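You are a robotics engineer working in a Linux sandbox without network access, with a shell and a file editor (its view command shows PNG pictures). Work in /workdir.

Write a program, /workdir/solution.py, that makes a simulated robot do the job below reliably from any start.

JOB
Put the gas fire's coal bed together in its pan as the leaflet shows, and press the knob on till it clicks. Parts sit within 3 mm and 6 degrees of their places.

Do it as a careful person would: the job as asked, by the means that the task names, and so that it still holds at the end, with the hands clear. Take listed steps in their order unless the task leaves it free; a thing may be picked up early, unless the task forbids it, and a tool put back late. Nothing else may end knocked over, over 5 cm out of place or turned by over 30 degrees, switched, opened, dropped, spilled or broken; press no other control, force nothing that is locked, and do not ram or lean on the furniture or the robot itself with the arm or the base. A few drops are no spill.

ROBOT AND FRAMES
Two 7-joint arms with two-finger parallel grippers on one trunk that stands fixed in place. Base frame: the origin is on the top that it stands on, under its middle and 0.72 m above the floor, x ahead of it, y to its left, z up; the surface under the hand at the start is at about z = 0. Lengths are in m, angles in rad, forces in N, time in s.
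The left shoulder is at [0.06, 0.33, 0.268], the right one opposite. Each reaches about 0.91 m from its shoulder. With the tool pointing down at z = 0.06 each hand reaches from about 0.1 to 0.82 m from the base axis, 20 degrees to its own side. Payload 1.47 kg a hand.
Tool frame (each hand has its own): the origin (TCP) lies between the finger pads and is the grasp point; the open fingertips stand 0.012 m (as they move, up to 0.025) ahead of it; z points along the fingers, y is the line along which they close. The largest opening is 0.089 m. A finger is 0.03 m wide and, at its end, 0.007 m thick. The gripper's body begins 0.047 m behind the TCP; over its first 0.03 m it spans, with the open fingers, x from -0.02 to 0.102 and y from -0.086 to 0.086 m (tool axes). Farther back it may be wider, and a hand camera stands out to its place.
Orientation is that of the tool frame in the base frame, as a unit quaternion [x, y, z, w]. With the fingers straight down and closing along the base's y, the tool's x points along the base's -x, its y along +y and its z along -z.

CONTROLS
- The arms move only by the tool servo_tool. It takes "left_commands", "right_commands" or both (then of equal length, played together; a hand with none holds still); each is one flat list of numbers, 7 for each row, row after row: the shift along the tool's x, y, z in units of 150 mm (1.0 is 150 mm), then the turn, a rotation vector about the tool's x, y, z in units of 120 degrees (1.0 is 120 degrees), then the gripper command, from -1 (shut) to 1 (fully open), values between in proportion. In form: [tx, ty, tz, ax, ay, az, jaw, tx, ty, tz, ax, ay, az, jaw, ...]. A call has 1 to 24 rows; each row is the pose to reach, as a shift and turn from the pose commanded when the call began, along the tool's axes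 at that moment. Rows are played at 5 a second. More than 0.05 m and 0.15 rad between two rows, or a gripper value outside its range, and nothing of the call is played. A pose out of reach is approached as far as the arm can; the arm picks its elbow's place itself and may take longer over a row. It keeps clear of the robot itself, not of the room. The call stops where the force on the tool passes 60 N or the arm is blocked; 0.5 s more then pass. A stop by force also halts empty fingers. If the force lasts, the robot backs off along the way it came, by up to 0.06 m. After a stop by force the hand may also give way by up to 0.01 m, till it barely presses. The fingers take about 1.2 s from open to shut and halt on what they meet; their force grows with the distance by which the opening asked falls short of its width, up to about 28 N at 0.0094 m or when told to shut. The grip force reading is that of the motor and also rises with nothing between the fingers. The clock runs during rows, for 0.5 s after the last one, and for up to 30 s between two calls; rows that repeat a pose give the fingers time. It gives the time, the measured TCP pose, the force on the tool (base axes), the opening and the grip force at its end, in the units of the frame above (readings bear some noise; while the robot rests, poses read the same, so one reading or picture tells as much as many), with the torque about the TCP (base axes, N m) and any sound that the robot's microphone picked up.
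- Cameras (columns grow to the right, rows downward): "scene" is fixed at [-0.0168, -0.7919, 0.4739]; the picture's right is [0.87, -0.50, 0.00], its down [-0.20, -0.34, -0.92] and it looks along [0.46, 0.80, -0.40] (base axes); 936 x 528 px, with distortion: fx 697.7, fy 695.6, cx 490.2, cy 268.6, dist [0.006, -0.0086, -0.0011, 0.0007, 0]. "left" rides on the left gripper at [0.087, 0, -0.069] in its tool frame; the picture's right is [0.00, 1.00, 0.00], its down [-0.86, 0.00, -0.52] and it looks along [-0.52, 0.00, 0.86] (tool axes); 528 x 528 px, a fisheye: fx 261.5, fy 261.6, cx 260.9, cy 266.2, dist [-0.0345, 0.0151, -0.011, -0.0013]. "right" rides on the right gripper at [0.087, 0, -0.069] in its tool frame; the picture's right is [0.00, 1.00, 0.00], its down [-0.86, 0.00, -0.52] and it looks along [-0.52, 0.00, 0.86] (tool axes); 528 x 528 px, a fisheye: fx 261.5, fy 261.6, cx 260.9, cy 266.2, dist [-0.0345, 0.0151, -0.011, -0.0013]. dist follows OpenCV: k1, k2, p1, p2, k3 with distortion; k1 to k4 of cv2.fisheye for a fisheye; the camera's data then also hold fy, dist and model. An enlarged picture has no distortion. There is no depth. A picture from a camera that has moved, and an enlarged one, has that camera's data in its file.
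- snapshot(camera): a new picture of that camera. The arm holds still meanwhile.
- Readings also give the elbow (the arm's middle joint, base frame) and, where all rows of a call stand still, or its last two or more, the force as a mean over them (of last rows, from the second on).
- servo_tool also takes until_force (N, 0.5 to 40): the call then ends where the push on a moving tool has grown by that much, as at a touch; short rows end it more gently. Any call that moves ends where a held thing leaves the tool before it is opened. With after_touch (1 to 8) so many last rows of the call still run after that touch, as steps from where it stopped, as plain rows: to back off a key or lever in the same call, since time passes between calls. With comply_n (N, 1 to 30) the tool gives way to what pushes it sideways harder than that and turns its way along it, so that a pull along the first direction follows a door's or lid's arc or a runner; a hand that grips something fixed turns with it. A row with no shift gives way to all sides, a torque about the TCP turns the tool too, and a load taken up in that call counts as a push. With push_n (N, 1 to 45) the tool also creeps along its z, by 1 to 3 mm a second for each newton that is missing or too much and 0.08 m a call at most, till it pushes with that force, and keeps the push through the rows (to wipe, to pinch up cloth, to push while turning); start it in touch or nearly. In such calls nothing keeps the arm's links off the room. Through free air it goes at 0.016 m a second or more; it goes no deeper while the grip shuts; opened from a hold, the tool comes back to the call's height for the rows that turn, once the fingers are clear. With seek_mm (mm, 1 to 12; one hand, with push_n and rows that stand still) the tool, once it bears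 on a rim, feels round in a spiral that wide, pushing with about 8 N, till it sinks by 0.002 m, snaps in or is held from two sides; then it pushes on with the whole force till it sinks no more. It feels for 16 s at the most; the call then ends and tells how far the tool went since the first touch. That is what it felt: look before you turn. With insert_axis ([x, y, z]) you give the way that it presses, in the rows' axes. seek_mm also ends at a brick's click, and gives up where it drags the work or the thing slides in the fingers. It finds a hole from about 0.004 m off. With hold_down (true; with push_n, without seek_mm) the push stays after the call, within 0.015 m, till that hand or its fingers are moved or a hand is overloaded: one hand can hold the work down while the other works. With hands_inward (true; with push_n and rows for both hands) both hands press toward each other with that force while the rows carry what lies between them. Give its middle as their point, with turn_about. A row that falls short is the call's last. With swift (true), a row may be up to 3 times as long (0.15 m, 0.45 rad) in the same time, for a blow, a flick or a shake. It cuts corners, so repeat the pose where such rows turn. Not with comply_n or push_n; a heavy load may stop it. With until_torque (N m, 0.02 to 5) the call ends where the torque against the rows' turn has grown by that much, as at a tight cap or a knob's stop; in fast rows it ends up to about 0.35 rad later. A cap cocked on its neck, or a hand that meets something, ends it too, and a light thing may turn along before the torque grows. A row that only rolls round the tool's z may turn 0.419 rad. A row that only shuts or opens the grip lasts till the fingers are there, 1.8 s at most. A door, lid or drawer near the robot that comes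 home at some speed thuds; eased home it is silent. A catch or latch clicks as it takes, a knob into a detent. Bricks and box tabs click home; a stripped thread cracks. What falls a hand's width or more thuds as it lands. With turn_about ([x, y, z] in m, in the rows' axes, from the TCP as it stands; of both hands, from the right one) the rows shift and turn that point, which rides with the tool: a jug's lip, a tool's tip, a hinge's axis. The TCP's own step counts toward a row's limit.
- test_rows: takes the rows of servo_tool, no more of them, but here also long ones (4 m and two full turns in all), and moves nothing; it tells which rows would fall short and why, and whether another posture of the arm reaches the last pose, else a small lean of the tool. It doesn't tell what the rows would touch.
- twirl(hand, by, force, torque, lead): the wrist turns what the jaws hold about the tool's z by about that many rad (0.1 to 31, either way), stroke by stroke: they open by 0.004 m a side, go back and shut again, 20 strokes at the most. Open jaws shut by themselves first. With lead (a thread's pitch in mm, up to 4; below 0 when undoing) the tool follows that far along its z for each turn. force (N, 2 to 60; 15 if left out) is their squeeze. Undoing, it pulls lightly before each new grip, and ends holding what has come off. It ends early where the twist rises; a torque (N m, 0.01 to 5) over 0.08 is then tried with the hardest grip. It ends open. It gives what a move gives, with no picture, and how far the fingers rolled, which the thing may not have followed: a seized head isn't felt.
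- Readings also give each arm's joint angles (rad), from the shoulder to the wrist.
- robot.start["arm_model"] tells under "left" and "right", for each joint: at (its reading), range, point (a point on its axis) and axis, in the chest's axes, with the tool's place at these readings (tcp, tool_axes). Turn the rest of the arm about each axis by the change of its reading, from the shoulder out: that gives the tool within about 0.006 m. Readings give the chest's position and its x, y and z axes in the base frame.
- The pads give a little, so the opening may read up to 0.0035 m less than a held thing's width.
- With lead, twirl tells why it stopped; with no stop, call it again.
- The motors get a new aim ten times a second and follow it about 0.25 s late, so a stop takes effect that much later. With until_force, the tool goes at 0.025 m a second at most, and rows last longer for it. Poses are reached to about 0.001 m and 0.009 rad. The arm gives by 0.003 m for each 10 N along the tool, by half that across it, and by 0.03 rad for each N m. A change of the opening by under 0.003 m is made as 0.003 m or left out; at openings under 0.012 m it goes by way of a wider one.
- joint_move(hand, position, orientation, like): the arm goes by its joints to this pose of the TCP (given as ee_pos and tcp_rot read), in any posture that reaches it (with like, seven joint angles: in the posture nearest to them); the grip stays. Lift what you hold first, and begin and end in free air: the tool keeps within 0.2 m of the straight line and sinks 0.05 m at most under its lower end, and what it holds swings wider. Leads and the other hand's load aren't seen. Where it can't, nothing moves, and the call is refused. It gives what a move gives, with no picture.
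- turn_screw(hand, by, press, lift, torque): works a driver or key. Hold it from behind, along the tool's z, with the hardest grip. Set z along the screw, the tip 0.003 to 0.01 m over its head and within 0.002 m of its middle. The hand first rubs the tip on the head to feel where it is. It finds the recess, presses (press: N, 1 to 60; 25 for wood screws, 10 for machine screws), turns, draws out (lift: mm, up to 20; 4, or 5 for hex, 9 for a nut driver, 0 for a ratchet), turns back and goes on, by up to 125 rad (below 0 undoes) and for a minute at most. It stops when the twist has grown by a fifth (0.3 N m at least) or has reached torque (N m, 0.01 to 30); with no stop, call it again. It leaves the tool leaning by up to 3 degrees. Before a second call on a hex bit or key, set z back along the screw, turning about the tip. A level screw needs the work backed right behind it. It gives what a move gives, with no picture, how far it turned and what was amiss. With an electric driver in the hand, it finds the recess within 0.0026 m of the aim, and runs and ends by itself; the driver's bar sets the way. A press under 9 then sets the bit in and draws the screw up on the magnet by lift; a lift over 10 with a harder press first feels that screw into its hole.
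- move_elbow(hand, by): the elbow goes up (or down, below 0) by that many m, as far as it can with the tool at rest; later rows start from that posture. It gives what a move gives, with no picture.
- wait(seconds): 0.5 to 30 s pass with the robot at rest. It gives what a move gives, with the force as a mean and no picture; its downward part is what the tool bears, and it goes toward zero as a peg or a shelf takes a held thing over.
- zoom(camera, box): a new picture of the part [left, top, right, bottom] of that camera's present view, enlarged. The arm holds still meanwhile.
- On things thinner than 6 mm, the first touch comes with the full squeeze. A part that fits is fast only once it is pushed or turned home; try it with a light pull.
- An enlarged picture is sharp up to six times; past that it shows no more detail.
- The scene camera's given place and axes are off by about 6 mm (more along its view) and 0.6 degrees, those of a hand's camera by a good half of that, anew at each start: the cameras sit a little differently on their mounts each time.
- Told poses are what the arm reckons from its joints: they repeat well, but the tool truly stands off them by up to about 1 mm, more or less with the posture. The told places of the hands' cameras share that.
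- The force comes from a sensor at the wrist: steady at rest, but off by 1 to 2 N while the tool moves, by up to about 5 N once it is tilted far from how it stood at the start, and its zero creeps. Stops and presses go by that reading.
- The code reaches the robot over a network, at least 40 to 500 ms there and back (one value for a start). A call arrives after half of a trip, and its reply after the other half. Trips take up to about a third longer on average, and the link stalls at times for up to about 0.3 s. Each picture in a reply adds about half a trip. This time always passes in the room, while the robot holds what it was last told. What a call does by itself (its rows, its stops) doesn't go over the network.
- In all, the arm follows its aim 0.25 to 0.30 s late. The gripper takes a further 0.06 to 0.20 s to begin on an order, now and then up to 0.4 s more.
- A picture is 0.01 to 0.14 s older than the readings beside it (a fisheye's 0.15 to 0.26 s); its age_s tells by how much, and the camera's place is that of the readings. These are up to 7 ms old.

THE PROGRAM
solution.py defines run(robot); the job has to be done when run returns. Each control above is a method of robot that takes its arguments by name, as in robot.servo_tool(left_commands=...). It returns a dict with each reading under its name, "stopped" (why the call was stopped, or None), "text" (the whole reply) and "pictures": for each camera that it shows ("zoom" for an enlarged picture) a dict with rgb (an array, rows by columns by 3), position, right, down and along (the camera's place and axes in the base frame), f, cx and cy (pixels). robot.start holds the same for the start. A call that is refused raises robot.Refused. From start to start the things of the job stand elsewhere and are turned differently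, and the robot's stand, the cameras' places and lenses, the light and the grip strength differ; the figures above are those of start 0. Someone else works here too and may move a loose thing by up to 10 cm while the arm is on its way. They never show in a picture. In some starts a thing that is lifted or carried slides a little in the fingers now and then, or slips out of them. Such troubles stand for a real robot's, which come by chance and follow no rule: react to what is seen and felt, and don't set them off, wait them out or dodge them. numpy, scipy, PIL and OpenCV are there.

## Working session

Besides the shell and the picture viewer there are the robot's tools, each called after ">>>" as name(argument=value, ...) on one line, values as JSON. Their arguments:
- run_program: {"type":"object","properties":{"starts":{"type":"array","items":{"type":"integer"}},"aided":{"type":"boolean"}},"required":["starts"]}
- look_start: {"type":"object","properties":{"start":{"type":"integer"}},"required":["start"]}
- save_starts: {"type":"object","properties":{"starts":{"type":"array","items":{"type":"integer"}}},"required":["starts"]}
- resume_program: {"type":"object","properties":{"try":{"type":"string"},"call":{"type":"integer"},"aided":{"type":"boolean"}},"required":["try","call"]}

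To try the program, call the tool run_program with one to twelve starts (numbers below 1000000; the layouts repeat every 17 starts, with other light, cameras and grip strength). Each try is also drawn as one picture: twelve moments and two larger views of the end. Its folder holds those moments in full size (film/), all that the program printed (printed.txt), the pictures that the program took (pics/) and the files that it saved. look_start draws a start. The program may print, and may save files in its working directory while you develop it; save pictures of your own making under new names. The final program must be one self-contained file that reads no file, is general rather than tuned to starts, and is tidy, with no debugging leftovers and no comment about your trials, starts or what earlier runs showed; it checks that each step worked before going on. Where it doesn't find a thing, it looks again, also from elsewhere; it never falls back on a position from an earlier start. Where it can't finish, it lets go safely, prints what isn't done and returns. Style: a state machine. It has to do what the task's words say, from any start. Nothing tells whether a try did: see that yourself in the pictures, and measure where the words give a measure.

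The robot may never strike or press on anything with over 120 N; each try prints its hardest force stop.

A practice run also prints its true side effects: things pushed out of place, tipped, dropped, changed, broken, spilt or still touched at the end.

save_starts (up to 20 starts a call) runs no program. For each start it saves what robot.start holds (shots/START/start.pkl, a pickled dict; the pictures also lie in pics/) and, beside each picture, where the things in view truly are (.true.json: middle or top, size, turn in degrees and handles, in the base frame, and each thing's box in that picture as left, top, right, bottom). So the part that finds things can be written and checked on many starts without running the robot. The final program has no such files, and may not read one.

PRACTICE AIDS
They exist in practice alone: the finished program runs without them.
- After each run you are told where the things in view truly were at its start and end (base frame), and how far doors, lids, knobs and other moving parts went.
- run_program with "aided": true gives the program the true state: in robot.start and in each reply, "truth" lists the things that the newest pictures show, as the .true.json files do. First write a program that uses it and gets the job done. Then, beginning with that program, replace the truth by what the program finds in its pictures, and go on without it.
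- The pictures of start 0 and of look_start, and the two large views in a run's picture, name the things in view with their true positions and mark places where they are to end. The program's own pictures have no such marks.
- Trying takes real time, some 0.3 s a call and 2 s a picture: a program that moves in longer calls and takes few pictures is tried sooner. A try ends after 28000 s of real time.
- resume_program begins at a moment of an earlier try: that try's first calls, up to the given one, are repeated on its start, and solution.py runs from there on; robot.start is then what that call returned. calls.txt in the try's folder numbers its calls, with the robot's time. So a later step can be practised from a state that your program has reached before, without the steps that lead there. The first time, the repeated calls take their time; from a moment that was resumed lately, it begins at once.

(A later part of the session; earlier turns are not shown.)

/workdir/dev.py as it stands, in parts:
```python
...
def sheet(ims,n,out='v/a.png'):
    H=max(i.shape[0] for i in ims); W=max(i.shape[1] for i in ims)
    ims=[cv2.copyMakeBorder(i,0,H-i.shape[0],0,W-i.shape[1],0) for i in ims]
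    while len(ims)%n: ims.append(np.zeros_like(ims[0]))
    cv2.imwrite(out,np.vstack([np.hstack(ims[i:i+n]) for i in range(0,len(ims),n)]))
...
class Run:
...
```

>>> run_program(starts=[163,154,155,156,157,158,159,160,161,164,167,168], aided=true)

```text
start 163: the program ran to its end; ended at 876 s after 556 calls; force stops 0; side effects: none; picture: runs/037_start163/film.png
truly, at the start (base frame, m): burner pan middle [0.392, 0.278, 0.02], turned -91.0 degrees; burner plaque middle [0.413, 0.51, 0.004], turned -1.0 degrees; coal support middle [0.392, 0.611, 0.016], turned -13.0 degrees; moulded coal middle [0.54, 0.039, 0.012], turned -107.0 degrees; moulded coal middle [0.589, -0.067, 0.012], turned 11.0 degrees; moulded coal middle [0.497, -0.197, 0.012], turned 35.0 degrees; side cheek middle [0.246, -0.058, 0.049], turned -82.0 degrees; side cheek middle [0.254, -0.117, 0.049], turned -82.0 degrees; brass fret middle [0.386, -0.095, 0.035], turned -94.0 degrees; valve knob middle [0.173, 0.389, 0.002], turned 151.0 degrees; fret stand middle [0.386, -0.095, 0.002], turned -94.0 degrees; gas fire leaflet middle [0.623, 0.291, 0.123], turned -95.0 degrees; cheek rack middle [0.25, -0.088, 0.002], turned -82.0 degrees
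truly, at the end (base frame, m): burner pan middle [0.392, 0.278, 0.02], turned -91.0 degrees; burner plaque middle [0.374, 0.249, 0.028], turned -91.0 degrees; coal support middle [0.433, 0.248, 0.04], turned -91.0 degrees; moulded coal middle [0.436, 0.312, 0.078], turned -91.0 degrees; moulded coal middle [0.433, 0.249, 0.078], turned -90.0 degrees; moulded coal middle [0.431, 0.185, 0.078], turned -91.0 degrees; side cheek middle [0.411, 0.37, 0.059], turned -91.0 degrees; side cheek middle [0.405, 0.127, 0.059], turned -91.0 degrees; brass fret middle [0.326, 0.25, 0.045], turned -91.0 degrees; valve knob middle [0.351, 0.428, 0.046], turned 158.0 degrees; cedar slat middle [0.282, -0.605, 0.067], turned -95.0 degrees; cedar slat middle [0.326, -0.609, 0.067], turned -95.0 degrees; cedar slat middle [0.371, -0.613, 0.067], turned -95.0 degrees; cedar slat middle [0.416, -0.617, 0.067], turned -95.0 degrees; cedar slat middle [0.461, -0.621, 0.067], turned -95.0 degrees; slat rack middle [0.371, -0.613, 0.005], turned -95.0 degrees
The coal bed is laid and the knob has clicked on.

start 154: the program ran to its end; ended at 1329 s after 764 calls; force stops 0; side effects: none; picture: runs/037_start154/film.png
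truly, at the start (base frame, m): burner pan middle [0.394, 0.24, 0.021], turned -96.0 degrees; burner plaque middle [0.462, 0.489, 0.005], turned -4.0 degrees; coal support middle [0.416, 0.584, 0.017], turned -16.0 degrees; moulded coal middle [0.486, -0.014, 0.013], turned -101.0 degrees; moulded coal middle [0.464, -0.09, 0.013], turned -9.0 degrees; moulded coal middle [0.474, -0.184, 0.013], turned 65.0 degrees; side cheek middle [0.161, -0.084, 0.05], turned -122.0 degrees; side cheek middle [0.129, -0.135, 0.05], turned -122.0 degrees; brass fret middle [0.387, -0.089, 0.036], turned -100.0 degrees; valve knob middle [0.197, 0.348, 0.003], turned 150.0 degrees; fret stand middle [0.387, -0.089, 0.003], turned -100.0 degrees; gas fire leaflet middle [0.659, 0.131, 0.124], turned -100.0 degrees; cheek rack middle [0.145, -0.11, 0.003], turned -122.0 degrees
truly, at the end (base frame, m): burner pan middle [0.394, 0.24, 0.021], turned -96.0 degrees; burner plaque middle [0.373, 0.212, 0.029], turned -96.0 degrees; coal support middle [0.433, 0.207, 0.041], turned -96.0 degrees; moulded coal middle [0.439, 0.271, 0.079], turned -94.0 degrees; moulded coal middle [0.433, 0.207, 0.079], turned -94.0 degrees; moulded coal middle [0.427, 0.143, 0.079], turned -95.0 degrees; side cheek middle [0.419, 0.33, 0.06], turned -96.0 degrees; side cheek middle [0.395, 0.088, 0.06], turned -96.0 degrees; brass fret middle [0.325, 0.217, 0.046], turned -96.0 degrees; valve knob middle [0.364, 0.392, 0.047], turned 138.0 degrees; cedar slat middle [0.237, -0.618, 0.069], turned -99.0 degrees; cedar slat middle [0.282, -0.625, 0.069], turned -99.0 degrees; cedar slat middle [0.326, -0.632, 0.069], turned -99.0 degrees; cedar slat middle [0.371, -0.639, 0.069], turned -99.0 degrees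; cedar slat middle [0.415, -0.645, 0.069], turned -99.0 degrees; slat rack middle [0.326, -0.632, 0.006], turned -99.0 degrees
The coal bed is laid and the knob has clicked on.

start 155: the program ran to its end; ended at 938 s after 596 calls; force stops 0; side effects: none; picture: runs/037_start155/film.png
truly, at the start (base frame, m): burner pan middle [0.371, 0.121, 0.021], turned -81.0 degrees; burner plaque middle [0.297, 0.357, 0.005], turned 21.0 degrees; coal support middle [0.243, 0.451, 0.017], turned 13.0 degrees; moulded coal middle [0.552, -0.107, 0.013], turned -82.0 degrees; moulded coal middle [0.513, -0.193, 0.013], turned -4.0 degrees; moulded coal middle [0.57, -0.259, 0.013], turned 26.0 degrees; side cheek middle [0.251, -0.376, 0.05], turned -62.0 degrees; side cheek middle [0.279, -0.429, 0.05], turned -62.0 degrees; brass fret middle [0.43, -0.232, 0.036], turned -79.0 degrees; valve knob middle [0.198, 0.258, 0.003], turned -148.0 degrees; gas fire leaflet middle [0.591, 0.162, 0.124], turned -89.0 degrees; fret stand middle [0.43, -0.232, 0.003], turned -79.0 degrees; cheek rack middle [0.265, -0.403, 0.003], turned -62.0 degrees
truly, at the end (base frame, m): burner pan middle [0.371, 0.121, 0.021], turned -81.0 degrees; burner plaque middle [0.358, 0.089, 0.029], turned -81.0 degrees; coal support middle [0.417, 0.098, 0.041], turned -81.0 degrees; moulded coal middle [0.406, 0.161, 0.079], turned -81.0 degrees; moulded coal middle [0.416, 0.098, 0.079], turned -81.0 degrees; moulded coal middle [0.426, 0.036, 0.079], turned -80.0 degrees; side cheek middle [0.373, 0.214, 0.06], turned -81.0 degrees; side cheek middle [0.41, -0.027, 0.06], turned -81.0 degrees; brass fret middle [0.31, 0.081, 0.046], turned -81.0 degrees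; valve knob middle [0.304, 0.261, 0.047], turned -179.0 degrees; verandah post middle [0.32, 0.712, 0.071], turned -83.0 degrees; short pine tree middle [0.397, 0.706, 0.067], turned -83.0 degrees; verandah post middle [0.311, 0.781, 0.071], turned -83.0 degrees; fretwork beam middle [0.247, 0.773, 0.022], turned -83.0 degrees; cheek rack middle [0.265, -0.403, 0.003], turned -62.0 degrees; cedar slat middle [0.433, -0.756, 0.069], turned -83.0 degrees
The coal bed is laid and the knob has clicked on.

start 156: the program ran to its end; ended at 725 s after 462 calls; force stops 0; side effects: none; picture: runs/037_start156/film.png
truly, at the start (base frame, m): burner pan middle [0.336, 0.118, 0.024], turned -97.0 degrees; burner plaque middle [0.326, 0.341, 0.008], turned -7.0 degrees; coal support middle [0.216, 0.455, 0.02], turned 6.0 degrees; moulded coal middle [0.481, -0.138, 0.016], turned -84.0 degrees; moulded coal middle [0.501, -0.218, 0.016], turned -1.0 degrees; moulded coal middle [0.517, -0.32, 0.016], turned 34.0 degrees; side cheek middle [0.204, -0.36, 0.053], turned -113.0 degrees; side cheek middle [0.18, -0.415, 0.053], turned -113.0 degrees; brass fret middle [0.343, -0.238, 0.04], turned -100.0 degrees; valve knob middle [0.214, 0.267, 0.006], turned -169.0 degrees; gas fire leaflet middle [0.598, 0.126, 0.128], turned -89.0 degrees; fret stand middle [0.343, -0.238, 0.006], turned -100.0 degrees; cheek rack middle [0.192, -0.388, 0.006], turned -113.0 degrees
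truly, at the end (base frame, m): burner pan middle [0.335, 0.118, 0.024], turned -97.0 degrees; burner plaque middle [0.314, 0.09, 0.032], turned -97.0 degrees; coal support middle [0.373, 0.084, 0.044], turned -97.0 degrees; moulded coal middle [0.382, 0.147, 0.082], turned -97.0 degrees; moulded coal middle [0.373, 0.084, 0.082], turned -96.0 degrees; moulded coal middle [0.365, 0.021, 0.082], turned -95.0 degrees; side cheek middle [0.362, 0.207, 0.063], turned -97.0 degrees; side cheek middle [0.332, -0.034, 0.063], turned -97.0 degrees; brass fret middle [0.266, 0.096, 0.05], turned -97.0 degrees; valve knob middle [0.309, 0.271, 0.05], turned 152.0 degrees; cedar slat middle [0.217, -0.756, 0.072], turned -96.0 degrees; cedar slat middle [0.262, -0.76, 0.072], turned -96.0 degrees; cedar slat middle [0.306, -0.765, 0.072], turned -96.0 degrees; cedar slat middle [0.351, -0.769, 0.072], turned -96.0 degrees; verandah post middle [0.439, 0.699, 0.074], turned -96.0 degrees; cedar slat middle [0.396, -0.774, 0.072], turned -96.0 degrees
The coal bed is laid and the knob has clicked on.

start 157: the program ran to its end; ended at 964 s after 566 calls; force stops 0; side effects: none; picture: runs/037_start157/film.png
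truly, at the start (base frame, m): burner pan middle [0.441, 0.219, 0.025], turned -98.0 degrees; burner plaque middle [0.335, 0.487, 0.009], turned -11.0 degrees; coal support middle [0.449, 0.573, 0.021], turned -23.0 degrees; moulded coal middle [0.46, -0.018, 0.017], turned -100.0 degrees; moulded coal middle [0.455, -0.082, 0.017], turned -8.0 degrees; moulded coal middle [0.596, -0.106, 0.017], turned 44.0 degrees; side cheek middle [0.172, -0.07, 0.054], turned -84.0 degrees; side cheek middle [0.178, -0.13, 0.054], turned -84.0 degrees; brass fret middle [0.371, -0.113, 0.041], turned -98.0 degrees; valve knob middle [0.264, 0.323, 0.007], turned 137.0 degrees; fret stand middle [0.371, -0.113, 0.007], turned -98.0 degrees; gas fire leaflet middle [0.661, 0.227, 0.129], turned -97.0 degrees; cheek rack middle [0.175, -0.1, 0.007], turned -84.0 degrees
truly, at the end (base frame, m): burner pan middle [0.441, 0.219, 0.025], turned -98.0 degrees; burner plaque middle [0.419, 0.192, 0.033], turned -98.0 degrees; coal support middle [0.478, 0.184, 0.045], turned -99.0 degrees; moulded coal middle [0.487, 0.248, 0.083], turned -97.0 degrees; moulded coal middle [0.477, 0.184, 0.083], turned -99.0 degrees; moulded coal middle [0.469, 0.119, 0.083], turned -97.0 degrees; side cheek middle [0.47, 0.307, 0.064], turned -98.0 degrees; side cheek middle [0.434, 0.066, 0.064], turned -99.0 degrees; brass fret middle [0.371, 0.199, 0.051], turned -98.0 degrees; valve knob middle [0.418, 0.372, 0.051], turned 114.0 degrees; cedar slat middle [0.225, -0.643, 0.073], turned -99.0 degrees; cedar slat middle [0.269, -0.65, 0.073], turned -99.0 degrees; cedar slat middle [0.313, -0.657, 0.073], turned -99.0 degrees; cedar slat middle [0.358, -0.663, 0.073], turned -99.0 degrees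; cedar slat middle [0.402, -0.67, 0.073], turned -99.0 degrees; slat rack middle [0.313, -0.657, 0.01], turned -99.0 degrees
The coal bed is laid and the knob has clicked on.

start 158: the program ran to its end; ended at 859 s after 487 calls; force stops 0; side effects: none; picture: runs/037_start158/film.png
truly, at the start (base frame, m): burner pan middle [0.426, -0.137, 0.02], turned -89.0 degrees; burner plaque middle [0.312, 0.112, 0.004], turned -9.0 degrees; coal support middle [0.253, 0.221, 0.016], turned -22.0 degrees; moulded coal middle [0.536, -0.374, 0.012], turned -83.0 degrees; moulded coal middle [0.465, -0.432, 0.012], turned -6.0 degrees; moulded coal middle [0.484, -0.534, 0.012], turned 27.0 degrees; side cheek middle [0.226, -0.52, 0.049], turned -86.0 degrees; side cheek middle [0.231, -0.58, 0.049], turned -86.0 degrees; brass fret middle [0.366, -0.482, 0.035], turned -96.0 degrees; valve knob middle [0.219, 0.0, 0.002], turned -167.0 degrees; gas fire leaflet middle [0.647, -0.104, 0.123], turned -94.0 degrees; fret stand middle [0.366, -0.482, 0.002], turned -96.0 degrees; cheek rack middle [0.228, -0.55, 0.002], turned -86.0 degrees
truly, at the end (base frame, m): burner pan middle [0.426, -0.137, 0.02], turned -89.0 degrees; burner plaque middle [0.409, -0.168, 0.028], turned -89.0 degrees; coal support middle [0.468, -0.166, 0.04], turned -89.0 degrees; moulded coal middle [0.468, -0.167, 0.078], turned -88.0 degrees; moulded coal middle [0.467, -0.103, 0.078], turned -87.0 degrees; moulded coal middle [0.47, -0.23, 0.078], turned -88.0 degrees; side cheek middle [0.441, -0.046, 0.059], turned -89.0 degrees; side cheek middle [0.445, -0.289, 0.059], turned -89.0 degrees; brass fret middle [0.361, -0.169, 0.045], turned 91.0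 degrees; valve knob middle [0.379, 0.01, 0.046], turned 177.0 degrees; cheek rack middle [0.228, -0.55, 0.002], turned -86.0 degrees; fretwork beam middle [0.382, 0.542, 0.021], turned -94.0 degrees; verandah post middle [0.447, 0.538, 0.07], turned -94.0 degrees; verandah post middle [0.443, 0.468, 0.07], turned -94.0 degrees; fret stand middle [0.365, -0.482, 0.002], turned -96.0 degrees; post rack middle [0.457, 0.537, 0.004], turned -94.0 degrees
The coal bed is laid and the knob has clicked on.

start 159: the program ran to its end; ended at 773 s after 510 calls; force stops 0; side effects: none; picture: runs/037_start159/film.png
truly, at the start (base frame, m): burner pan middle [0.37, 0.088, 0.022], turned -96.0 degrees; burner plaque middle [0.344, 0.308, 0.006], turned -3.0 degrees; coal support middle [0.242, 0.411, 0.018], turned 18.0 degrees; moulded coal middle [0.535, -0.18, 0.015], turned -111.0 degrees; moulded coal middle [0.456, -0.177, 0.015], turned -13.0 degrees; moulded coal middle [0.463, -0.274, 0.015], turned 23.0 degrees; side cheek middle [0.235, -0.418, 0.051], turned -118.0 degrees; side cheek middle [0.206, -0.471, 0.051], turned -118.0 degrees; brass fret middle [0.373, -0.275, 0.038], turned -90.0 degrees; valve knob middle [0.133, 0.161, 0.004], turned 169.0 degrees; fret stand middle [0.373, -0.275, 0.004], turned -90.0 degrees; gas fire leaflet middle [0.64, 0.08, 0.126], turned -92.0 degrees; cheek rack middle [0.221, -0.444, 0.004], turned -118.0 degrees
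truly, at the end (base frame, m): burner pan middle [0.37, 0.088, 0.022], turned -96.0 degrees; burner plaque middle [0.35, 0.06, 0.03], turned -96.0 degrees; coal support middle [0.409, 0.054, 0.042], turned -96.0 degrees; moulded coal middle [0.416, 0.117, 0.081], turned -97.0 degrees; moulded coal middle [0.409, 0.055, 0.081], turned -96.0 degrees; moulded coal middle [0.402, -0.009, 0.081], turned -93.0 degrees; side cheek middle [0.396, 0.178, 0.061], turned -96.0 degrees; side cheek middle [0.371, -0.065, 0.061], turned -96.0 degrees; brass fret middle [0.302, 0.065, 0.048], turned -96.0 degrees; valve knob middle [0.341, 0.24, 0.048], turned -158.0 degrees; verandah post middle [0.418, 0.66, 0.072], turned -92.0 degrees; cedar slat middle [0.294, -0.806, 0.07], turned -92.0 degrees; cheek rack middle [0.22, -0.444, 0.004], turned -118.0 degrees; verandah post middle [0.421, 0.73, 0.072], turned -92.0 degrees; cedar slat middle [0.339, -0.808, 0.07], turned -92.0 degrees; short pine tree middle [0.493, 0.643, 0.069], turned -92.0 degrees
The coal bed is laid and the knob has clicked on.

start 160: the program ran to its end; ended at 786 s after 505 calls; force stops 0; side effects: none; picture: runs/037_start160/film.png
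truly, at the start (base frame, m): burner pan middle [0.355, 0.042, 0.029], turned -96.0 degrees; burner plaque middle [0.344, 0.278, 0.013], turned -6.0 degrees; coal support middle [0.371, 0.398, 0.025], turned -4.0 degrees; moulded coal middle [0.459, -0.227, 0.021], turned -98.0 degrees; moulded coal middle [0.543, -0.255, 0.021], turned -61.0 degrees; moulded coal middle [0.47, -0.412, 0.021], turned 70.0 degrees; side cheek middle [0.188, -0.396, 0.058], turned -101.0 degrees; side cheek middle [0.176, -0.455, 0.058], turned -101.0 degrees; brass fret middle [0.357, -0.278, 0.044], turned -96.0 degrees; valve knob middle [0.169, 0.119, 0.011], turned 143.0 degrees; gas fire leaflet middle [0.605, 0.027, 0.132], turned -89.0 degrees; fret stand middle [0.357, -0.278, 0.011], turned -96.0 degrees; cheek rack middle [0.182, -0.426, 0.011], turned -101.0 degrees
truly, at the end (base frame, m): burner pan middle [0.355, 0.042, 0.029], turned -96.0 degrees; burner plaque middle [0.334, 0.013, 0.037], turned -96.0 degrees; coal support middle [0.394, 0.007, 0.049], turned -96.0 degrees; moulded coal middle [0.393, 0.007, 0.087], turned -96.0 degrees; moulded coal middle [0.387, -0.058, 0.087], turned -96.0 degrees; moulded coal middle [0.401, 0.07, 0.087], turned -96.0 degrees; side cheek middle [0.38, 0.131, 0.068], turned -96.0 degrees; side cheek middle [0.355, -0.111, 0.068], turned -96.0 degrees; brass fret middle [0.286, 0.019, 0.054], turned 84.0 degrees; valve knob middle [0.326, 0.194, 0.055], turned -166.0 degrees; cedar slat middle [0.217, -0.824, 0.076], turned -97.0 degrees; cedar slat middle [0.262, -0.829, 0.076], turned -97.0 degrees; cheek rack middle [0.182, -0.426, 0.011], turned -101.0 degrees; verandah post middle [0.475, 0.625, 0.079], turned -97.0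 degrees; cedar slat middle [0.306, -0.835, 0.076], turned -97.0 degrees; fretwork beam middle [0.42, 0.703, 0.03], turned -97.0 degrees
The coal bed is laid and the knob has clicked on.

start 161: the program ran to its end; ended at 949 s after 512 calls; force stops 0; side effects: none; picture: runs/037_start161/film.png
truly, at the start (base frame, m): burner pan middle [0.367, 0.107, 0.025], turned -79.0 degrees; burner plaque middle [0.328, 0.331, 0.009], turned 5.0 degrees; coal support middle [0.278, 0.42, 0.021], turned 23.0 degrees; moulded coal middle [0.472, -0.107, 0.017], turned -80.0 degrees; moulded coal middle [0.471, -0.18, 0.017], turned -14.0 degrees; moulded coal middle [0.554, -0.308, 0.017], turned 84.0 degrees; side cheek middle [0.237, -0.281, 0.054], turned -102.0 degrees; side cheek middle [0.224, -0.339, 0.054], turned -102.0 degrees; brass fret middle [0.393, -0.221, 0.04], turned -88.0 degrees; valve knob middle [0.096, 0.171, 0.007], turned 161.0 degrees; fret stand middle [0.393, -0.221, 0.007], turned -88.0 degrees; gas fire leaflet middle [0.595, 0.045, 0.128], turned -83.0 degrees; cheek rack middle [0.231, -0.31, 0.007], turned -102.0 degrees
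truly, at the end (base frame, m): burner pan middle [0.367, 0.107, 0.025], turned -79.0 degrees; burner plaque middle [0.356, 0.073, 0.033], turned -79.0 degrees; coal support middle [0.414, 0.086, 0.045], turned -79.0 degrees; moulded coal middle [0.401, 0.149, 0.083], turned -77.0 degrees; moulded coal middle [0.426, 0.023, 0.083], turned -76.0 degrees; moulded coal middle [0.414, 0.085, 0.083], turned -79.0 degrees; side cheek middle [0.365, 0.199, 0.064], turned -79.0 degrees; side cheek middle [0.412, -0.039, 0.064], turned -79.0 degrees; brass fret middle [0.308, 0.065, 0.05], turned -79.0 degrees; valve knob middle [0.294, 0.243, 0.051], turned -142.0 degrees; verandah post middle [0.281, 0.684, 0.075], turned -83.0 degrees; verandah post middle [0.272, 0.754, 0.075], turned -83.0 degrees; fretwork beam middle [0.207, 0.745, 0.026], turned -83.0 degrees; cedar slat middle [0.397, -0.783, 0.072], turned -83.0 degrees; post rack middle [0.281, 0.755, 0.009], turned -83.0 degrees; cedar slat middle [0.442, -0.777, 0.072], turned -83.0 degrees
The coal bed is laid and the knob has clicked on.

start 164: the program ran to its end; ended at 1059 s after 565 calls; force stops 0; side effects: none; picture: runs/037_start164/film.png
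truly, at the start (base frame, m): burner pan middle [0.38, 0.182, 0.02], turned -87.0 degrees; burner plaque middle [0.297, 0.425, 0.004], turned -6.0 degrees; coal support middle [0.256, 0.527, 0.016], turned 1.0 degrees; moulded coal middle [0.48, -0.079, 0.012], turned -98.0 degrees; moulded coal middle [0.421, -0.147, 0.012], turned -10.0 degrees; moulded coal middle [0.505, -0.243, 0.012], turned 38.0 degrees; side cheek middle [0.089, -0.1, 0.049], turned -87.0 degrees; side cheek middle [0.092, -0.16, 0.049], turned -87.0 degrees; brass fret middle [0.346, -0.146, 0.035], turned -96.0 degrees; valve knob middle [0.235, 0.245, 0.002], turned 179.0 degrees; gas fire leaflet middle [0.619, 0.167, 0.124], turned -95.0 degrees; fret stand middle [0.346, -0.146, 0.002], turned -96.0 degrees; short pine tree middle [0.525, 0.754, 0.066], turned -96.0 degrees
truly, at the end (base frame, m): burner pan middle [0.38, 0.182, 0.02], turned -87.0 degrees; burner plaque middle [0.363, 0.151, 0.028], turned -87.0 degrees; coal support middle [0.423, 0.155, 0.04], turned -87.0 degrees; moulded coal middle [0.422, 0.154, 0.078], turned -86.0 degrees; moulded coal middle [0.419, 0.219, 0.078], turned -86.0 degrees; moulded coal middle [0.426, 0.092, 0.078], turned -87.0 degrees; side cheek middle [0.391, 0.274, 0.059], turned -87.0 degrees; side cheek middle [0.403, 0.031, 0.059], turned -87.0 degrees; brass fret middle [0.315, 0.149, 0.045], turned -87.0 degrees; valve knob middle [0.327, 0.328, 0.046], turned -128.0 degrees; cedar slat middle [0.211, -0.675, 0.068], turned -96.0 degrees; cedar slat middle [0.256, -0.68, 0.068], turned -96.0 degrees; cedar slat middle [0.301, -0.685, 0.068], turned -96.0 degrees; cedar slat middle [0.346, -0.69, 0.068], turned -96.0 degrees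; cedar slat middle [0.39, -0.695, 0.068], turned -96.0 degrees; slat rack middle [0.301, -0.685, 0.005], turned -96.0 degrees
The coal bed is laid and the knob has clicked on.

start 167: the program ran to its end; ended at 873 s after 566 calls; force stops 0; side effects: none; picture: runs/037_start167/film.png
truly, at the start (base frame, m): burner pan middle [0.426, 0.06, 0.028], turned -87.0 degrees; burner plaque middle [0.305, 0.298, 0.012], turned -10.0 degrees; coal support middle [0.278, 0.416, 0.024], turned -21.0 degrees; moulded coal middle [0.523, -0.199, 0.02], turned -96.0 degrees; moulded coal middle [0.469, -0.266, 0.02], turned -24.0 degrees; moulded coal middle [0.566, -0.329, 0.02], turned 48.0 degrees; side cheek middle [0.259, -0.352, 0.057], turned -101.0 degrees; side cheek middle [0.248, -0.411, 0.057], turned -101.0 degrees; brass fret middle [0.387, -0.271, 0.044], turned -95.0 degrees; valve knob middle [0.229, 0.164, 0.01], turned 153.0 degrees; fret stand middle [0.387, -0.271, 0.01], turned -95.0 degrees; gas fire leaflet middle [0.646, 0.042, 0.132], turned -94.0 degrees; cheek rack middle [0.253, -0.381, 0.01], turned -101.0 degrees
truly, at the end (base frame, m): burner pan middle [0.426, 0.06, 0.028], turned -87.0 degrees; burner plaque middle [0.41, 0.03, 0.036], turned -87.0 degrees; coal support middle [0.469, 0.033, 0.048], turned -87.0 degrees; moulded coal middle [0.466, 0.096, 0.086], turned -86.0 degrees; moulded coal middle [0.469, 0.034, 0.086], turned -87.0 degrees; moulded coal middle [0.472, -0.03, 0.086], turned -86.0 degrees; side cheek middle [0.437, 0.153, 0.067], turned -86.0 degrees; side cheek middle [0.45, -0.09, 0.067], turned -87.0 degrees; brass fret middle [0.361, 0.027, 0.054], turned -87.0 degrees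; valve knob middle [0.373, 0.205, 0.054], turned -154.0 degrees; cedar slat middle [0.274, -0.803, 0.076], turned -94.0 degrees; verandah post middle [0.452, 0.658, 0.078], turned -94.0 degrees; cedar slat middle [0.319, -0.807, 0.076], turned -94.0 degrees; cedar slat middle [0.364, -0.81, 0.076], turned -94.0 degrees; cheek rack middle [0.253, -0.381, 0.01], turned -101.0 degrees; cedar slat middle [0.409, -0.813, 0.076], turned -94.0 degrees
The coal bed is laid and the knob has clicked on.

start 168: the program ran to its end; ended at 904 s after 571 calls; force stops 0; side effects: none; picture: runs/037_start168/film.png
truly, at the start (base frame, m): burner pan middle [0.347, 0.107, 0.025], turned -91.0 degrees; burner plaque middle [0.283, 0.363, 0.009], turned 2.0 degrees; coal support middle [0.356, 0.472, 0.021], turned 3.0 degrees; moulded coal middle [0.478, -0.108, 0.017], turned -103.0 degrees; moulded coal middle [0.575, -0.159, 0.017], turned -49.0 degrees; moulded coal middle [0.473, -0.312, 0.017], turned 83.0 degrees; side cheek middle [0.313, -0.384, 0.054], turned -87.0 degrees; side cheek middle [0.316, -0.444, 0.054], turned -87.0 degrees; brass fret middle [0.359, -0.214, 0.041], turned -94.0 degrees; valve knob middle [0.212, 0.231, 0.007], turned -177.0 degrees; fret stand middle [0.359, -0.214, 0.007], turned -94.0 degrees; cheek rack middle [0.315, -0.414, 0.007], turned -87.0 degrees; gas fire leaflet middle [0.608, 0.158, 0.129], turned -94.0 degrees
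truly, at the end (base frame, m): burner pan middle [0.347, 0.107, 0.025], turned -91.0 degrees; burner plaque middle [0.329, 0.077, 0.033], turned -91.0 degrees; coal support middle [0.389, 0.076, 0.045], turned -91.0 degrees; moulded coal middle [0.388, 0.076, 0.083], turned -91.0 degrees; moulded coal middle [0.389, 0.141, 0.083], turned -90.0 degrees; moulded coal middle [0.389, 0.011, 0.083], turned -91.0 degrees; side cheek middle [0.364, 0.199, 0.064], turned -91.0 degrees; side cheek middle [0.361, -0.045, 0.064], turned -91.0 degrees; brass fret middle [0.28, 0.078, 0.051], turned -91.0 degrees; valve knob middle [0.303, 0.255, 0.051], turned -10.0 degrees; cedar slat middle [0.256, -0.775, 0.073], turned -93.0 degrees; cedar slat middle [0.301, -0.777, 0.073], turned -93.0 degrees; verandah post middle [0.41, 0.689, 0.075], turned -93.0 degrees; cedar slat middle [0.346, -0.78, 0.073], turned -93.0 degrees; cedar slat middle [0.391, -0.782, 0.073], turned -93.0 degrees; short pine tree middle [0.484, 0.67, 0.072], turned -93.0 degrees
The coal bed is laid and the knob has clicked on.
```

```bash
cd /workdir && python rep.py 037 > b1.txt; grep -v "push 45\|take_stock.*travel failed" b1.txt | cut -c1-200 | head -70
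```

```text
== 037_start154 END ok calls 764 pics 153 t 1329 cpu 522  {'grasp': 10, 'insert': 13, 'lost': 1, 'look_again': 2, 'press': 1}
   insert coal support | -> release miss 3
   approach side cheek | recheck False err [ 40.5 527.8 -10.3] tilt 0/0 dyaw 88
   approach side cheek | TRUTH [([0.419, 0.33, 0.06], [0.014, 0.104, 0.1], -96.0, 0), ([0.129, -0.135, 0.05], [0.014, 0.104, 0.1], -122.0, 0)]
   seek side cheek | closer side cheek 0.23 at [455. 847. 2.] lean 19 err [ 35.8 516.5 -58. ] tilt 19/0 dyaw 89 call 285
   seek side cheek | closer side cheek 0.20 at [484. 841. 16.] lean 7 err [ 65. 511.3 -44.3] tilt 7/0 dyaw -93 call 305
   seek side cheek | closer side cheek 0.22 at [276. 900. 18.] lean 47 err [-143.4 569.9 -42.4] tilt 47/0 dyaw -103 call 325
   seek side cheek | travel failed left [ 0.43 -1.36 0.22 0.01 0.01 -1.78] [ 0.49 -1.35 0.21 0.06 0.29 -0.22] call 358
   seek side cheek | closer side cheek 0.19 at [163. -92. 74.] lean 82 err [34.4 43.1 24.1] tilt 82/0 dyaw -34 call 371
   seek side cheek | travel failed left [ 0.43 -1.36 0.22 0. 0. -1.78] [ 0.49 -1.36 0.21 0.06 0.29 -0.21] call 391
   seek side cheek | closer side cheek 0.20 at [163. -94. 80.] lean 72 err [34.2 41. 30.3] tilt 72/0 dyaw 159 call 404
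   seek side cheek | closer side cheek 0.38 at [418. 333. 79.] lean 92 err [-1. 3. 19.3] tilt 92/0 dyaw -179 call 424
   seek side cheek | travel failed right [ 0.26 1.19 0.18 0.04 0.3 -0.15] [ 0.19 1.51 0.18 -0.3 -0.02 1.63] call 454
   seek side cheek | travel failed right [ 0.26 1.19 0.18 0.04 0.3 -0.15] [ 0.19 1.6 0.24 -0.3 0.01 1.54] call 454
   seek side cheek | HUNT side cheek side cheek 0.76 at [ 129. -135. 50.] lean 0 err [-0.3 -0.5 -0.3] tilt 0/0 dyaw -0
   lift brass fret | STOPPED call 511 stopped in row 4 (left hand): the held thing left the tool; the commanded pose is now the measured o
   lift brass fret | not held 0.0
   lost brass fret | TRUTH [([0.387, -0.089, 0.036], [0.25, 0.01, 0.073], -99.0, 0)]
   seek brass fret | HUNT brass fret brass fret 0.67 at [387. -90. 36.] lean 0 err [ 0.1 -0.9 0.4] tilt 0/0 dyaw -0
== 037_start155 END ok calls 596 pics 119 t 938 cpu 152  {'grasp': 9, 'insert': 10, 'press': 1}
   take_stock call 66 | closer cheek rack 0.59 at [ 264. -403. 2.] lean 0 err [-1.1 -0.1 -1.1] tilt 0/0 dyaw -0 call 78
   align moulded coal | held 0.74 slid [ 0.2 -0.7 -0.8] [-0.2 3.6 -1.2] err [-0.9 -2.2 0.1] tilt 4/1 dyaw 1
== 037_start156 END ok calls 462 pics 86 t 725 cpu 154  {'grasp': 9, 'insert': 9, 'press': 1}
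== 037_start157 END ok calls 566 pics 105 t 964 cpu 148  {'grasp': 9, 'insert': 9, 'press': 1}
   find_pan call 9 | HUNT leaflet leaflet 0.52 at [643. 228. 127.] lean 0
   take_stock call 98 | closer cheek rack 0.48 at [368. 801. 1.] lean 0 call 107
== 037_start158 END ok calls 487 pics 98 t 859 cpu 135  {'grasp': 9, 'insert': 10, 'press': 1}
   align brass fret | held 0.86 slid [ 0.7 -0.1 12.2] [0.4 2.9 0.1] err [-1.1 -0.4 -3.9] tilt 4/3 dyaw 0
== 037_start159 END ok calls 510 pics 100 t 773 cpu 149  {'grasp': 9, 'insert': 9, 'press': 1}
   take_stock call 67 | closer cheek rack 0.50 at [ 220. -444. 2.] lean 0 err [-0.9 -0.2 -1.8] tilt 0/0 dyaw -0 call 78
   take_stock call 67 | closer cheek rack 0.46 at [380. 342. 10.] lean 0 err [158.6 786.2 5.9] tilt 0/0 dyaw 25 call 89
   take_stock call 67 | closer cheek rack 0.33 at [473. 776. 2.] lean 0 call 98
   align moulded coal | held 0.83 slid [ 2.4 -0.4 -1.7] [-0.4 -3.4 1.4] err [-0. -0.1 -0.1] tilt 3/0 dyaw -3
== 037_start160 END ok calls 505 pics 101 t 786 cpu 136  {'grasp': 9, 'insert': 9, 'press': 1}
   take_stock call 67 | closer cheek rack 0.59 at [ 183. -426. 9.] lean 0 err [ 0.6 0.2 -1.9] tilt 0/0 dyaw -0 call 78
== 037_start161 END ok calls 512 pics 100 t 949 cpu 148  {'grasp': 9, 'insert': 10, 'press': 1}
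   take_stock call 68 | closer cheek rack 0.58 at [ 231. -310. 5.] lean 0 err [-0.1 -0.4 -1.6] tilt 0/0 dyaw 0 call 79
   take_stock call 68 | closer fret stand 0.56 at [ 393. -221. 5.] lean 0 err [ 0.3 -0.3 -1.6] tilt 0/0 dyaw -0 call 87
   align side cheek | held 0.89 slid [0.8 0.2 0.3] [0.5 2.4 0. ] err [ 1.3 0.5 -1.5] tilt 3/0 dyaw 0
   lift brass fret | held 0.80 slid [ 1.1 -0.3 6.2] [-0.2 0.8 0.2] err [-0.1 -0.6 -7.9] tilt 1/1 dyaw -0
== 037_start163 END ok calls 556 pics 111 t 876 cpu 156  {'grasp': 10, 'insert': 13, 'locate': 1, 'set_down': 1, 'press': 1}
   take_stock call 67 | closer cheek rack 0.59 at [250. -87. 1.] lean 0 err [ 0.3 0.6 -1.1] tilt 0/0 dyaw -0 call 75
   CHOSE valve knob | CHOSE valve knob left step None cost 2.6 lean 25 width 0.034 open 0.054
   carry valve knob | GOAL table 46.0 yaw 91 tilt 0
   insert coal support | -> release miss 3
   align brass fret | held 0.86 slid [-0. -0.1 5.5] [0.1 3.1 0.1] err [-0. -1. -7.4] tilt 4/1 dyaw 0
   align moulded coal | held 0.88 slid [ 1.3 0.5 -1.3] [-0.1 2.9 0.6] err [-0.5 -1.1 0.8] tilt 3/0 dyaw -0
== 037_start164 END ok calls 565 pics 98 t 1059 cpu 149  {'grasp': 9, 'insert': 9, 'press': 1}
   take_stock call 67 | closer cheek rack 0.51 at [ 90. -131. 0.] lean 0 err [-1.1 -0.6 -1.7] tilt 0/0 dyaw 0 call 108
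   take_stock call 67 | closer cheek rack 0.36 at [625. 737. 0.] lean 0 call 119
   take_stock call 67 | closer cheek rack 0.41 at [289. 785. 0.] lean 0 call 127
== 037_start167 END ok calls 566 pics 116 t 873 cpu 192  {'grasp': 10, 'insert': 9, 'look_again': 1, 'locate': 1, 'press': 1}
   lift brass fret | held 0.85 slid [0.3 0.1 5.8] [ 0.1 1.3 -0.1] err [ 1.1 -1.3 -6.3] tilt 1/0 dyaw 0
   grasp moulded coal | recheck False err [-4. 70.1 0.2] tilt 0/0 dyaw -1
   grasp moulded coal | TAKE FAILED right 0.0653
   locate moulded coal | closer moulded coal 0.06 at [ 469. -265. 16.] lean 69 err [-4.7 71.1 -3.4] tilt 69/0 dyaw 138 call 354
   locate moulded coal | TRUTH [([0.523, -0.199, 0.02], [0.047, 0.047, 0.042], -96.0, 0), ([0.474, -0.336, 0.02], [0.047, 0.047, 0.042], -22.0, 0), ([0.566, -0.329, 0.02], [0.047, 0.047
   seek moulded coal | HUNT moulded coal moulded coal 0.89 at [ 474. -337. 20.] lean 0 err [-0.1 -0.6 0.2] tilt 0/0 dyaw -1
== 037_start168 END ok calls 571 pics 110 t 904 cpu 150  {'grasp': 9, 'insert': 11, 'press': 1}
   take_stock call 67 | closer cheek rack 0.50 at [ 314. -413. 5.] lean 0 err [-0.7 0.8 -1.7] tilt 0/0 dyaw -0 call 78
   take_stock call 67 | closer cheek rack 0.24 at [259. 681. 5.] lean 0 call 88
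   take_stock call 67 | closer cheek rack 0.28 at [253. 704. 18.] lean 0 call 96
   take_stock call 67 | closer side cheek 0.59 at [ 313. -384. 52.] lean 0 err [-0.2 0.4 -1.7] tilt 0/0 dyaw 0 call 151
   lift brass fret | held 0.79 slid [0.5 0. 1.9] [-0. 1.6 0.2] err [-0. 0.5 -5.4] tilt 2/0 dyaw -0
   align brass fret | held 0.76 slid [ 0.5 -0.5 1.5] [0.3 1.2 0.2] err [-1. 0.4 -4.8] tilt 0/2 dyaw 0
```

```bash
cd /workdir && grep -v test_rows runs/037_start154/dev.txt | sed -n 8,40p | cut -c1-200; for s in 157 159 164 168; do grep -A1 "guesses cheek rack" runs/037_start$s/dev.txt | head -1 | cut -c1-200; done; cat > t43.py <<'E'
from plan_dev import *
ims=[]
for d,ns in (('037_start154',(0,)),('037_start164',(0,)),('037_start168',(0,))):
    R=Run(d)
    ls=[R.log[0]]+[l for l in R.log if l['tag']=='take_stock' and l['cam']=='left' and l['st']['left_ee_pos'][1]>0.55][:2]
    for l in ls:
        print(d,l['n'],l['st']['left_ee_pos'])
        im=cv2.imread(l['file']); ims.append((255*(im/255.)**0.7).astype(np.uint8))
sheet(ims,3)
E
python t43.py
```

```text
    guesses burner pan 1 [(0.4, [393, 226, 21], 0), (0.31, [388, 179, 22], 0), (0.36, [678, -3, 31], 0)]
    guesses burner pan 1 [(0.78, [394, 239, 21], 0), (0.61, [389, 179, 21], 0), (0.43, [369, 160, 43], 0)]
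    guesses leaflet 6 [(0.76, [659, 131, 123], 0), (0.75, [659, 131, 124], 0), (0.3, [711, -3, 124], 0)]
calibrate call 36 t 57 cpu 11
    calib right True [-0.5 -2.4  1.2] [ 2.7 -2.9  0.5] err [-0.1  0.2 -1.5] tilt 0/0 dyaw 0
    calib left True [-1.5 -3.4  0.9] [-0.2 -3.5 -0.1] err [ 0.9 -0.4 -0.6] tilt 0/0 dyaw 0
take_stock call 67 t 129 cpu 12
    guesses cheek rack 12 [(0.62, [145, -110, 1], 0), (0.52, [381, 817, 4], 0), (0.48, [373, 828, 4], 0)]
    closer cheek rack 0.61 at [ 145. -111.    3.] lean 0 err [-0.  -1.  -0.3] tilt 0/0 dyaw -0 call 75
    guesses fret stand 12 [(0.66, [387, -89, 3], 0), (0.48, [472, 492, 4], 0), (0.43, [453, 494, 4], 0)]
    closer fret stand 0.70 at [388. -90.   3.] lean 0 err [ 0.8 -0.9 -0.3] tilt 0/0 dyaw 0 call 83
    guesses burner plaque 12 [(0.75, [462, 488, 4], 0), (0.34, [428, 490, 4], 0), (0.33, [486, 486, 4], 0)]
    guesses coal support 12 [(0.76, [418, 584, 14], 0), (0.36, [463, 570, 14], 0), (0.35, [395, 590, 14], 0)]
    guesses side cheek 12 [(0.67, [161, -85, 48], 0), (0.68, [459, 858, 50], 0), (0.52, [129, -135, 48], 0)]
      travel failed left [ 0.42 -1.37  0.19  0.    0.   -1.77] [ 0.48 -1.36  0.18  0.06  0.29 -0.21] call 103
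    closer side cheek 0.75 at [161. -86.  50.] lean 0 err [-0.1 -1.5 -0.3] tilt 0/0 dyaw 0 call 116
    guesses side cheek 12 [(0.68, [459, 858, 50], 0), (0.51, [130, -136, 48], 0), (0.46, [460, 858, 49], 0)]
    guesses brass fret 12 [(0.57, [388, -89, 37], 0), (0.5, [390, -78, 38], 0), (0.37, [392, -65, 38], 0)]
    closer brass fret 0.82 at [387. -90.  36.] lean 0 err [ 0.4 -0.9  0.4] tilt 0/0 dyaw 1 call 124
    guesses moulded coal 12 [(0.84, [487, -16, 10], 0), (0.81, [465, -90, 11], 0), (0.66, [474, -185, 12], 0)]
    guesses moulded coal 12 [(0.81, [465, -90, 11], 0), (0.66, [474, -185, 12], 0), (0.32, [425, 366, 8], 0)]
    guesses moulded coal 12 [(0.66, [474, -185, 12], 0), (0.32, [425, 366, 8], 0), (0.29, [404, 370, 9], 0)]
    closer moulded coal 0.92 at [ 474. -185.   13.] lean 0 err [ 0.3 -0.6 -0.1] tilt 0/0 dyaw 0 call 132
    guesses valve knob 12 [(0.77, [198, 348, 2], 0), (0.31, [127, 280, 3], 0), (0.25, [126, 272, 3], 0)]
CHOSE burner plaque left step 0 cost 2.3 lean 0 width 0.038 open 0.058
approach burner plaque call 133 t 289 cpu 102
    recheck True err [ 0.4 -0.3 -0.3] tilt 0/0 dyaw 0
grasp burner plaque call 138 t 306 cpu 102
    recheck True err [-0.2  0.1 -0.3] tilt 0/0 dyaw 0
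lift burner plaque call 143 t 316 cpu 102
    held 0.85 slid [-0.4 -0.   0.3] [0.  0.4 0.1] err [ 0.1  0.2 -0.4] tilt 0/0 dyaw 0
carry burner plaque call 146 t 319 cpu 103
    GOAL seat 4.5 yaw 180 tilt 0
    guesses cheek rack 12 [(0.61, [369, 795, 8], 0), (0.56, [174, -100, 5], 0), (0.5, [362, 805, 10], 0)]
    guesses cheek rack 12 [(0.67, [219, -444, 2], 0), (0.38, [381, 341, 5], 0), (0.5, [471, 778, 3], 0)]
    guesses cheek rack 12 [(0.49, [90, -130, 0], 0), (0.5, [625, 730, 0], 0), (0.43, [293, 780, 0], 0)]
    guesses cheek rack 12 [(0.52, [314, -413, 5], 0), (0.43, [263, 679, 7], 0), (0.42, [252, 691, 5], 0)]
037_start154 13 [0.3236, 0.5752, 0.3401]
037_start164 13 [0.3235, 0.5762, 0.3402]
037_start164 115 [0.6255, 0.6596, 0.1545]
037_start164 119 [0.555, 0.7302, 0.1571]
037_start168 13 [0.3235, 0.576, 0.3401]
037_start168 84 [0.2976, 0.6193, 0.1627]
037_start168 88 [0.1935, 0.6791, 0.163]
```

View /workdir/v/a.png

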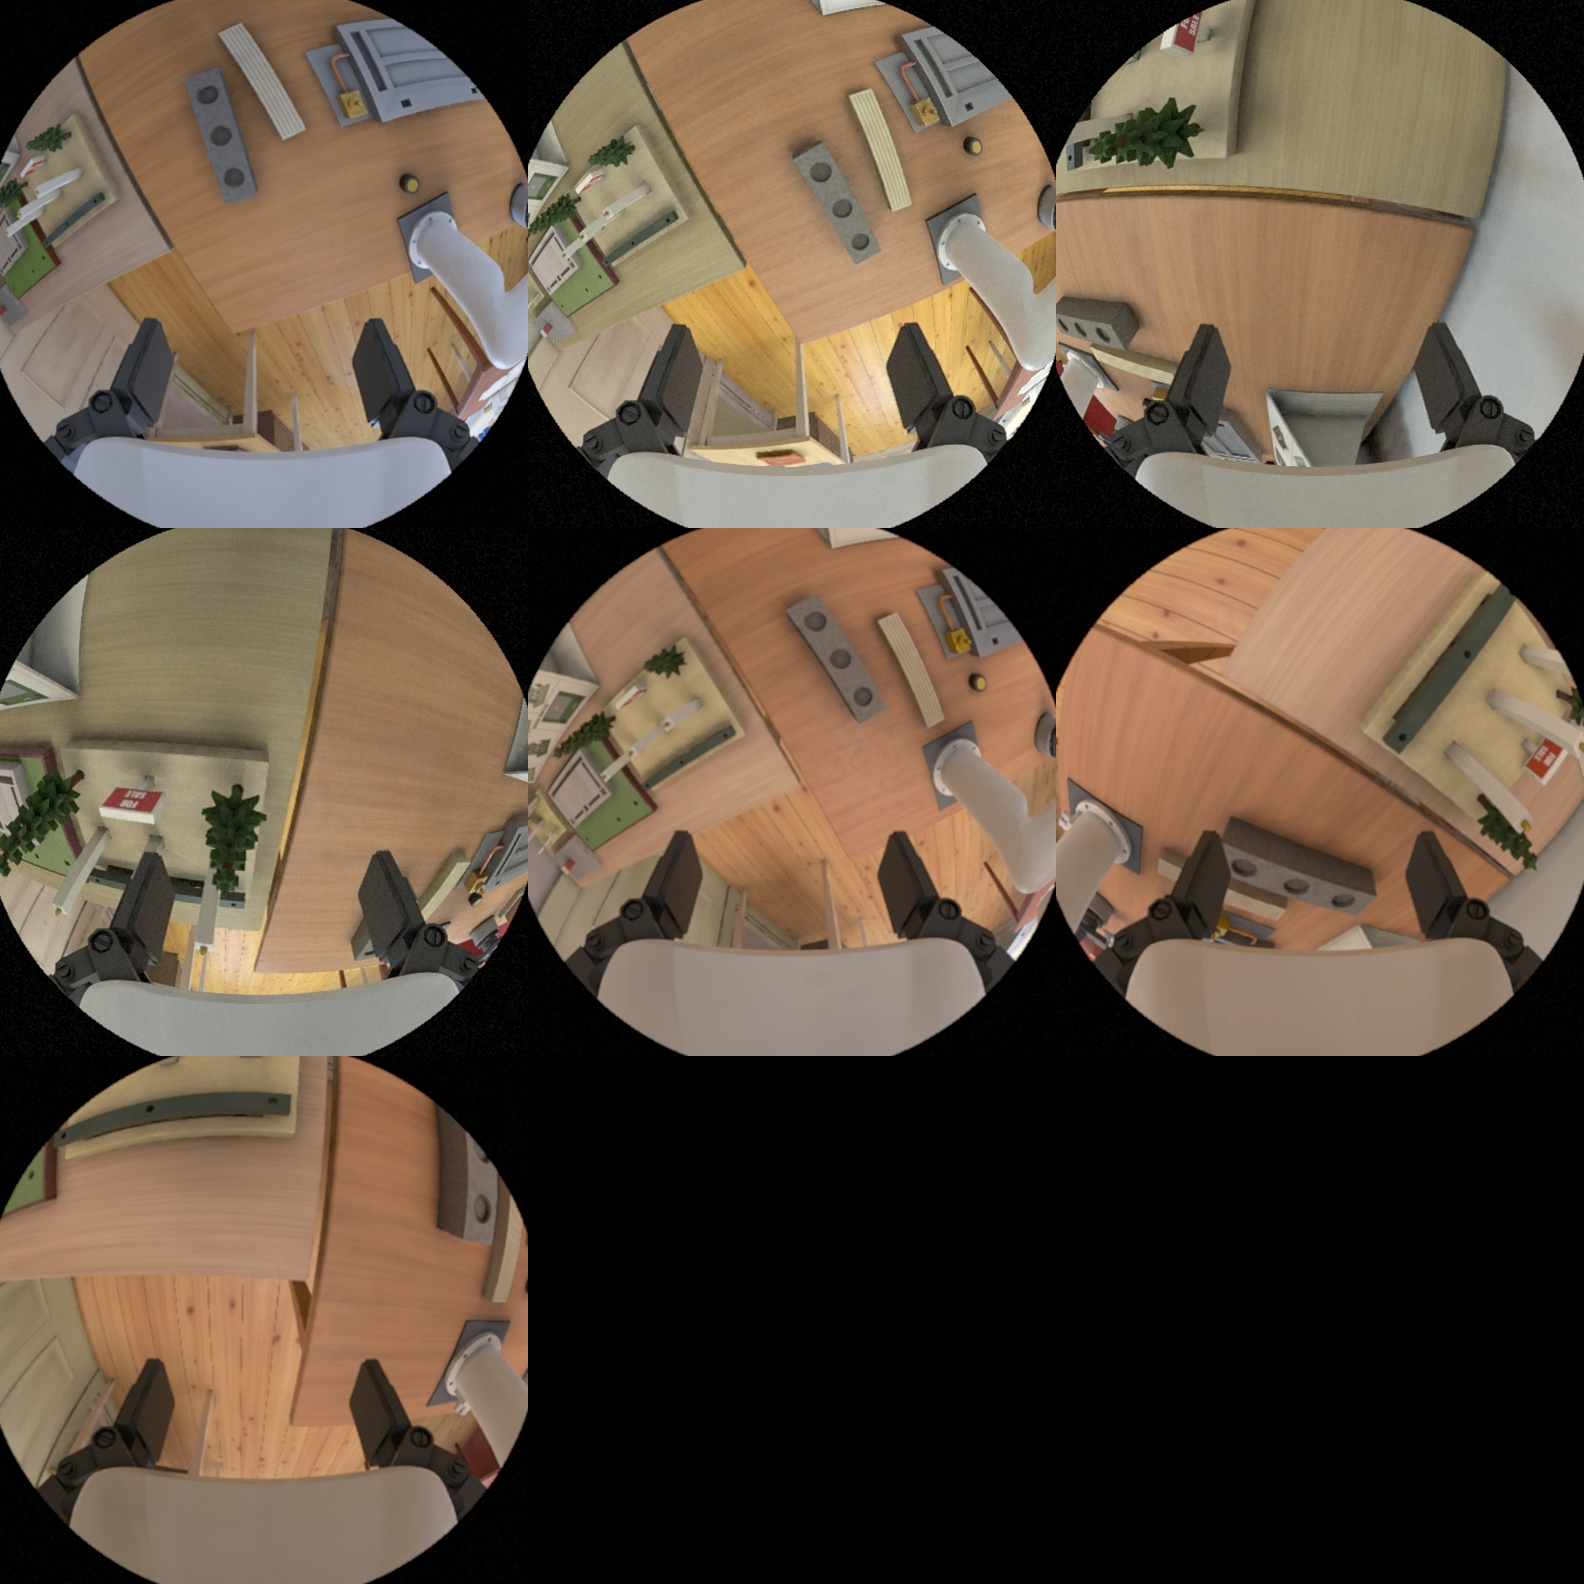

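```bash
cd /workdir && cat src/a_geom.py | sed -n 1,75p; ls -d runs/02[0-9]* runs/03[0-7]* | wc -l; du -sh runs
```

```text
import collections
import functools
import itertools
import math

import cv2
import numpy as np
from scipy.spatial import ConvexHull
from scipy.spatial.transform import Rotation

MM = 0.001
UP = np.array([0.0, 0.0, 1.0])


# ---------------------------------------------------------------- poses

def pose(t=(0, 0, 0), rotvec=(0, 0, 0)):
    T = np.eye(4)
    T[:3, :3] = cv2.Rodrigues(np.asarray(rotvec, float))[0]
    T[:3, 3] = t
    return T


def flat(x, y, z, yaw):
    return pose((x, y, z), (0, 0, yaw))


def inv(T):
    out = np.eye(4)
    out[:3, :3] = T[:3, :3].T
    out[:3, 3] = -T[:3, :3].T @ T[:3, 3]
    return out


def apply(T, P):
    return np.asarray(P, float) @ T[:3, :3].T + T[:3, 3]


def rotvec_of(T):
    return Rotation.from_matrix(T[:3, :3]).as_rotvec()


def yaw_of(T):
    return math.atan2(T[1, 0], T[0, 0])


def lean_of(T):
    return math.acos(float(np.clip(T[2, 2], -1, 1)))


def wrap(a, period=2 * math.pi):
    return (a + period / 2) % period - period / 2


def shifted(T, d):
    out = T.copy()
    out[:3, 3] += d
    return out


def raised(T, height):
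    return shifted(T, height * UP)


def backed(T, distance):
    """A tool's pose drawn back along the tool."""
    return T @ pose((0, 0, -distance))


def turned(x=0.0, y=0.0, z=0.0):
    """A turn by so many degrees about x, then y, then z."""
    return pose(rotvec=Rotation.from_euler("xyz", (x, y, z), degrees=True).as_rotvec())


def nudged(T, x, about):
62
3.0G	runs
```

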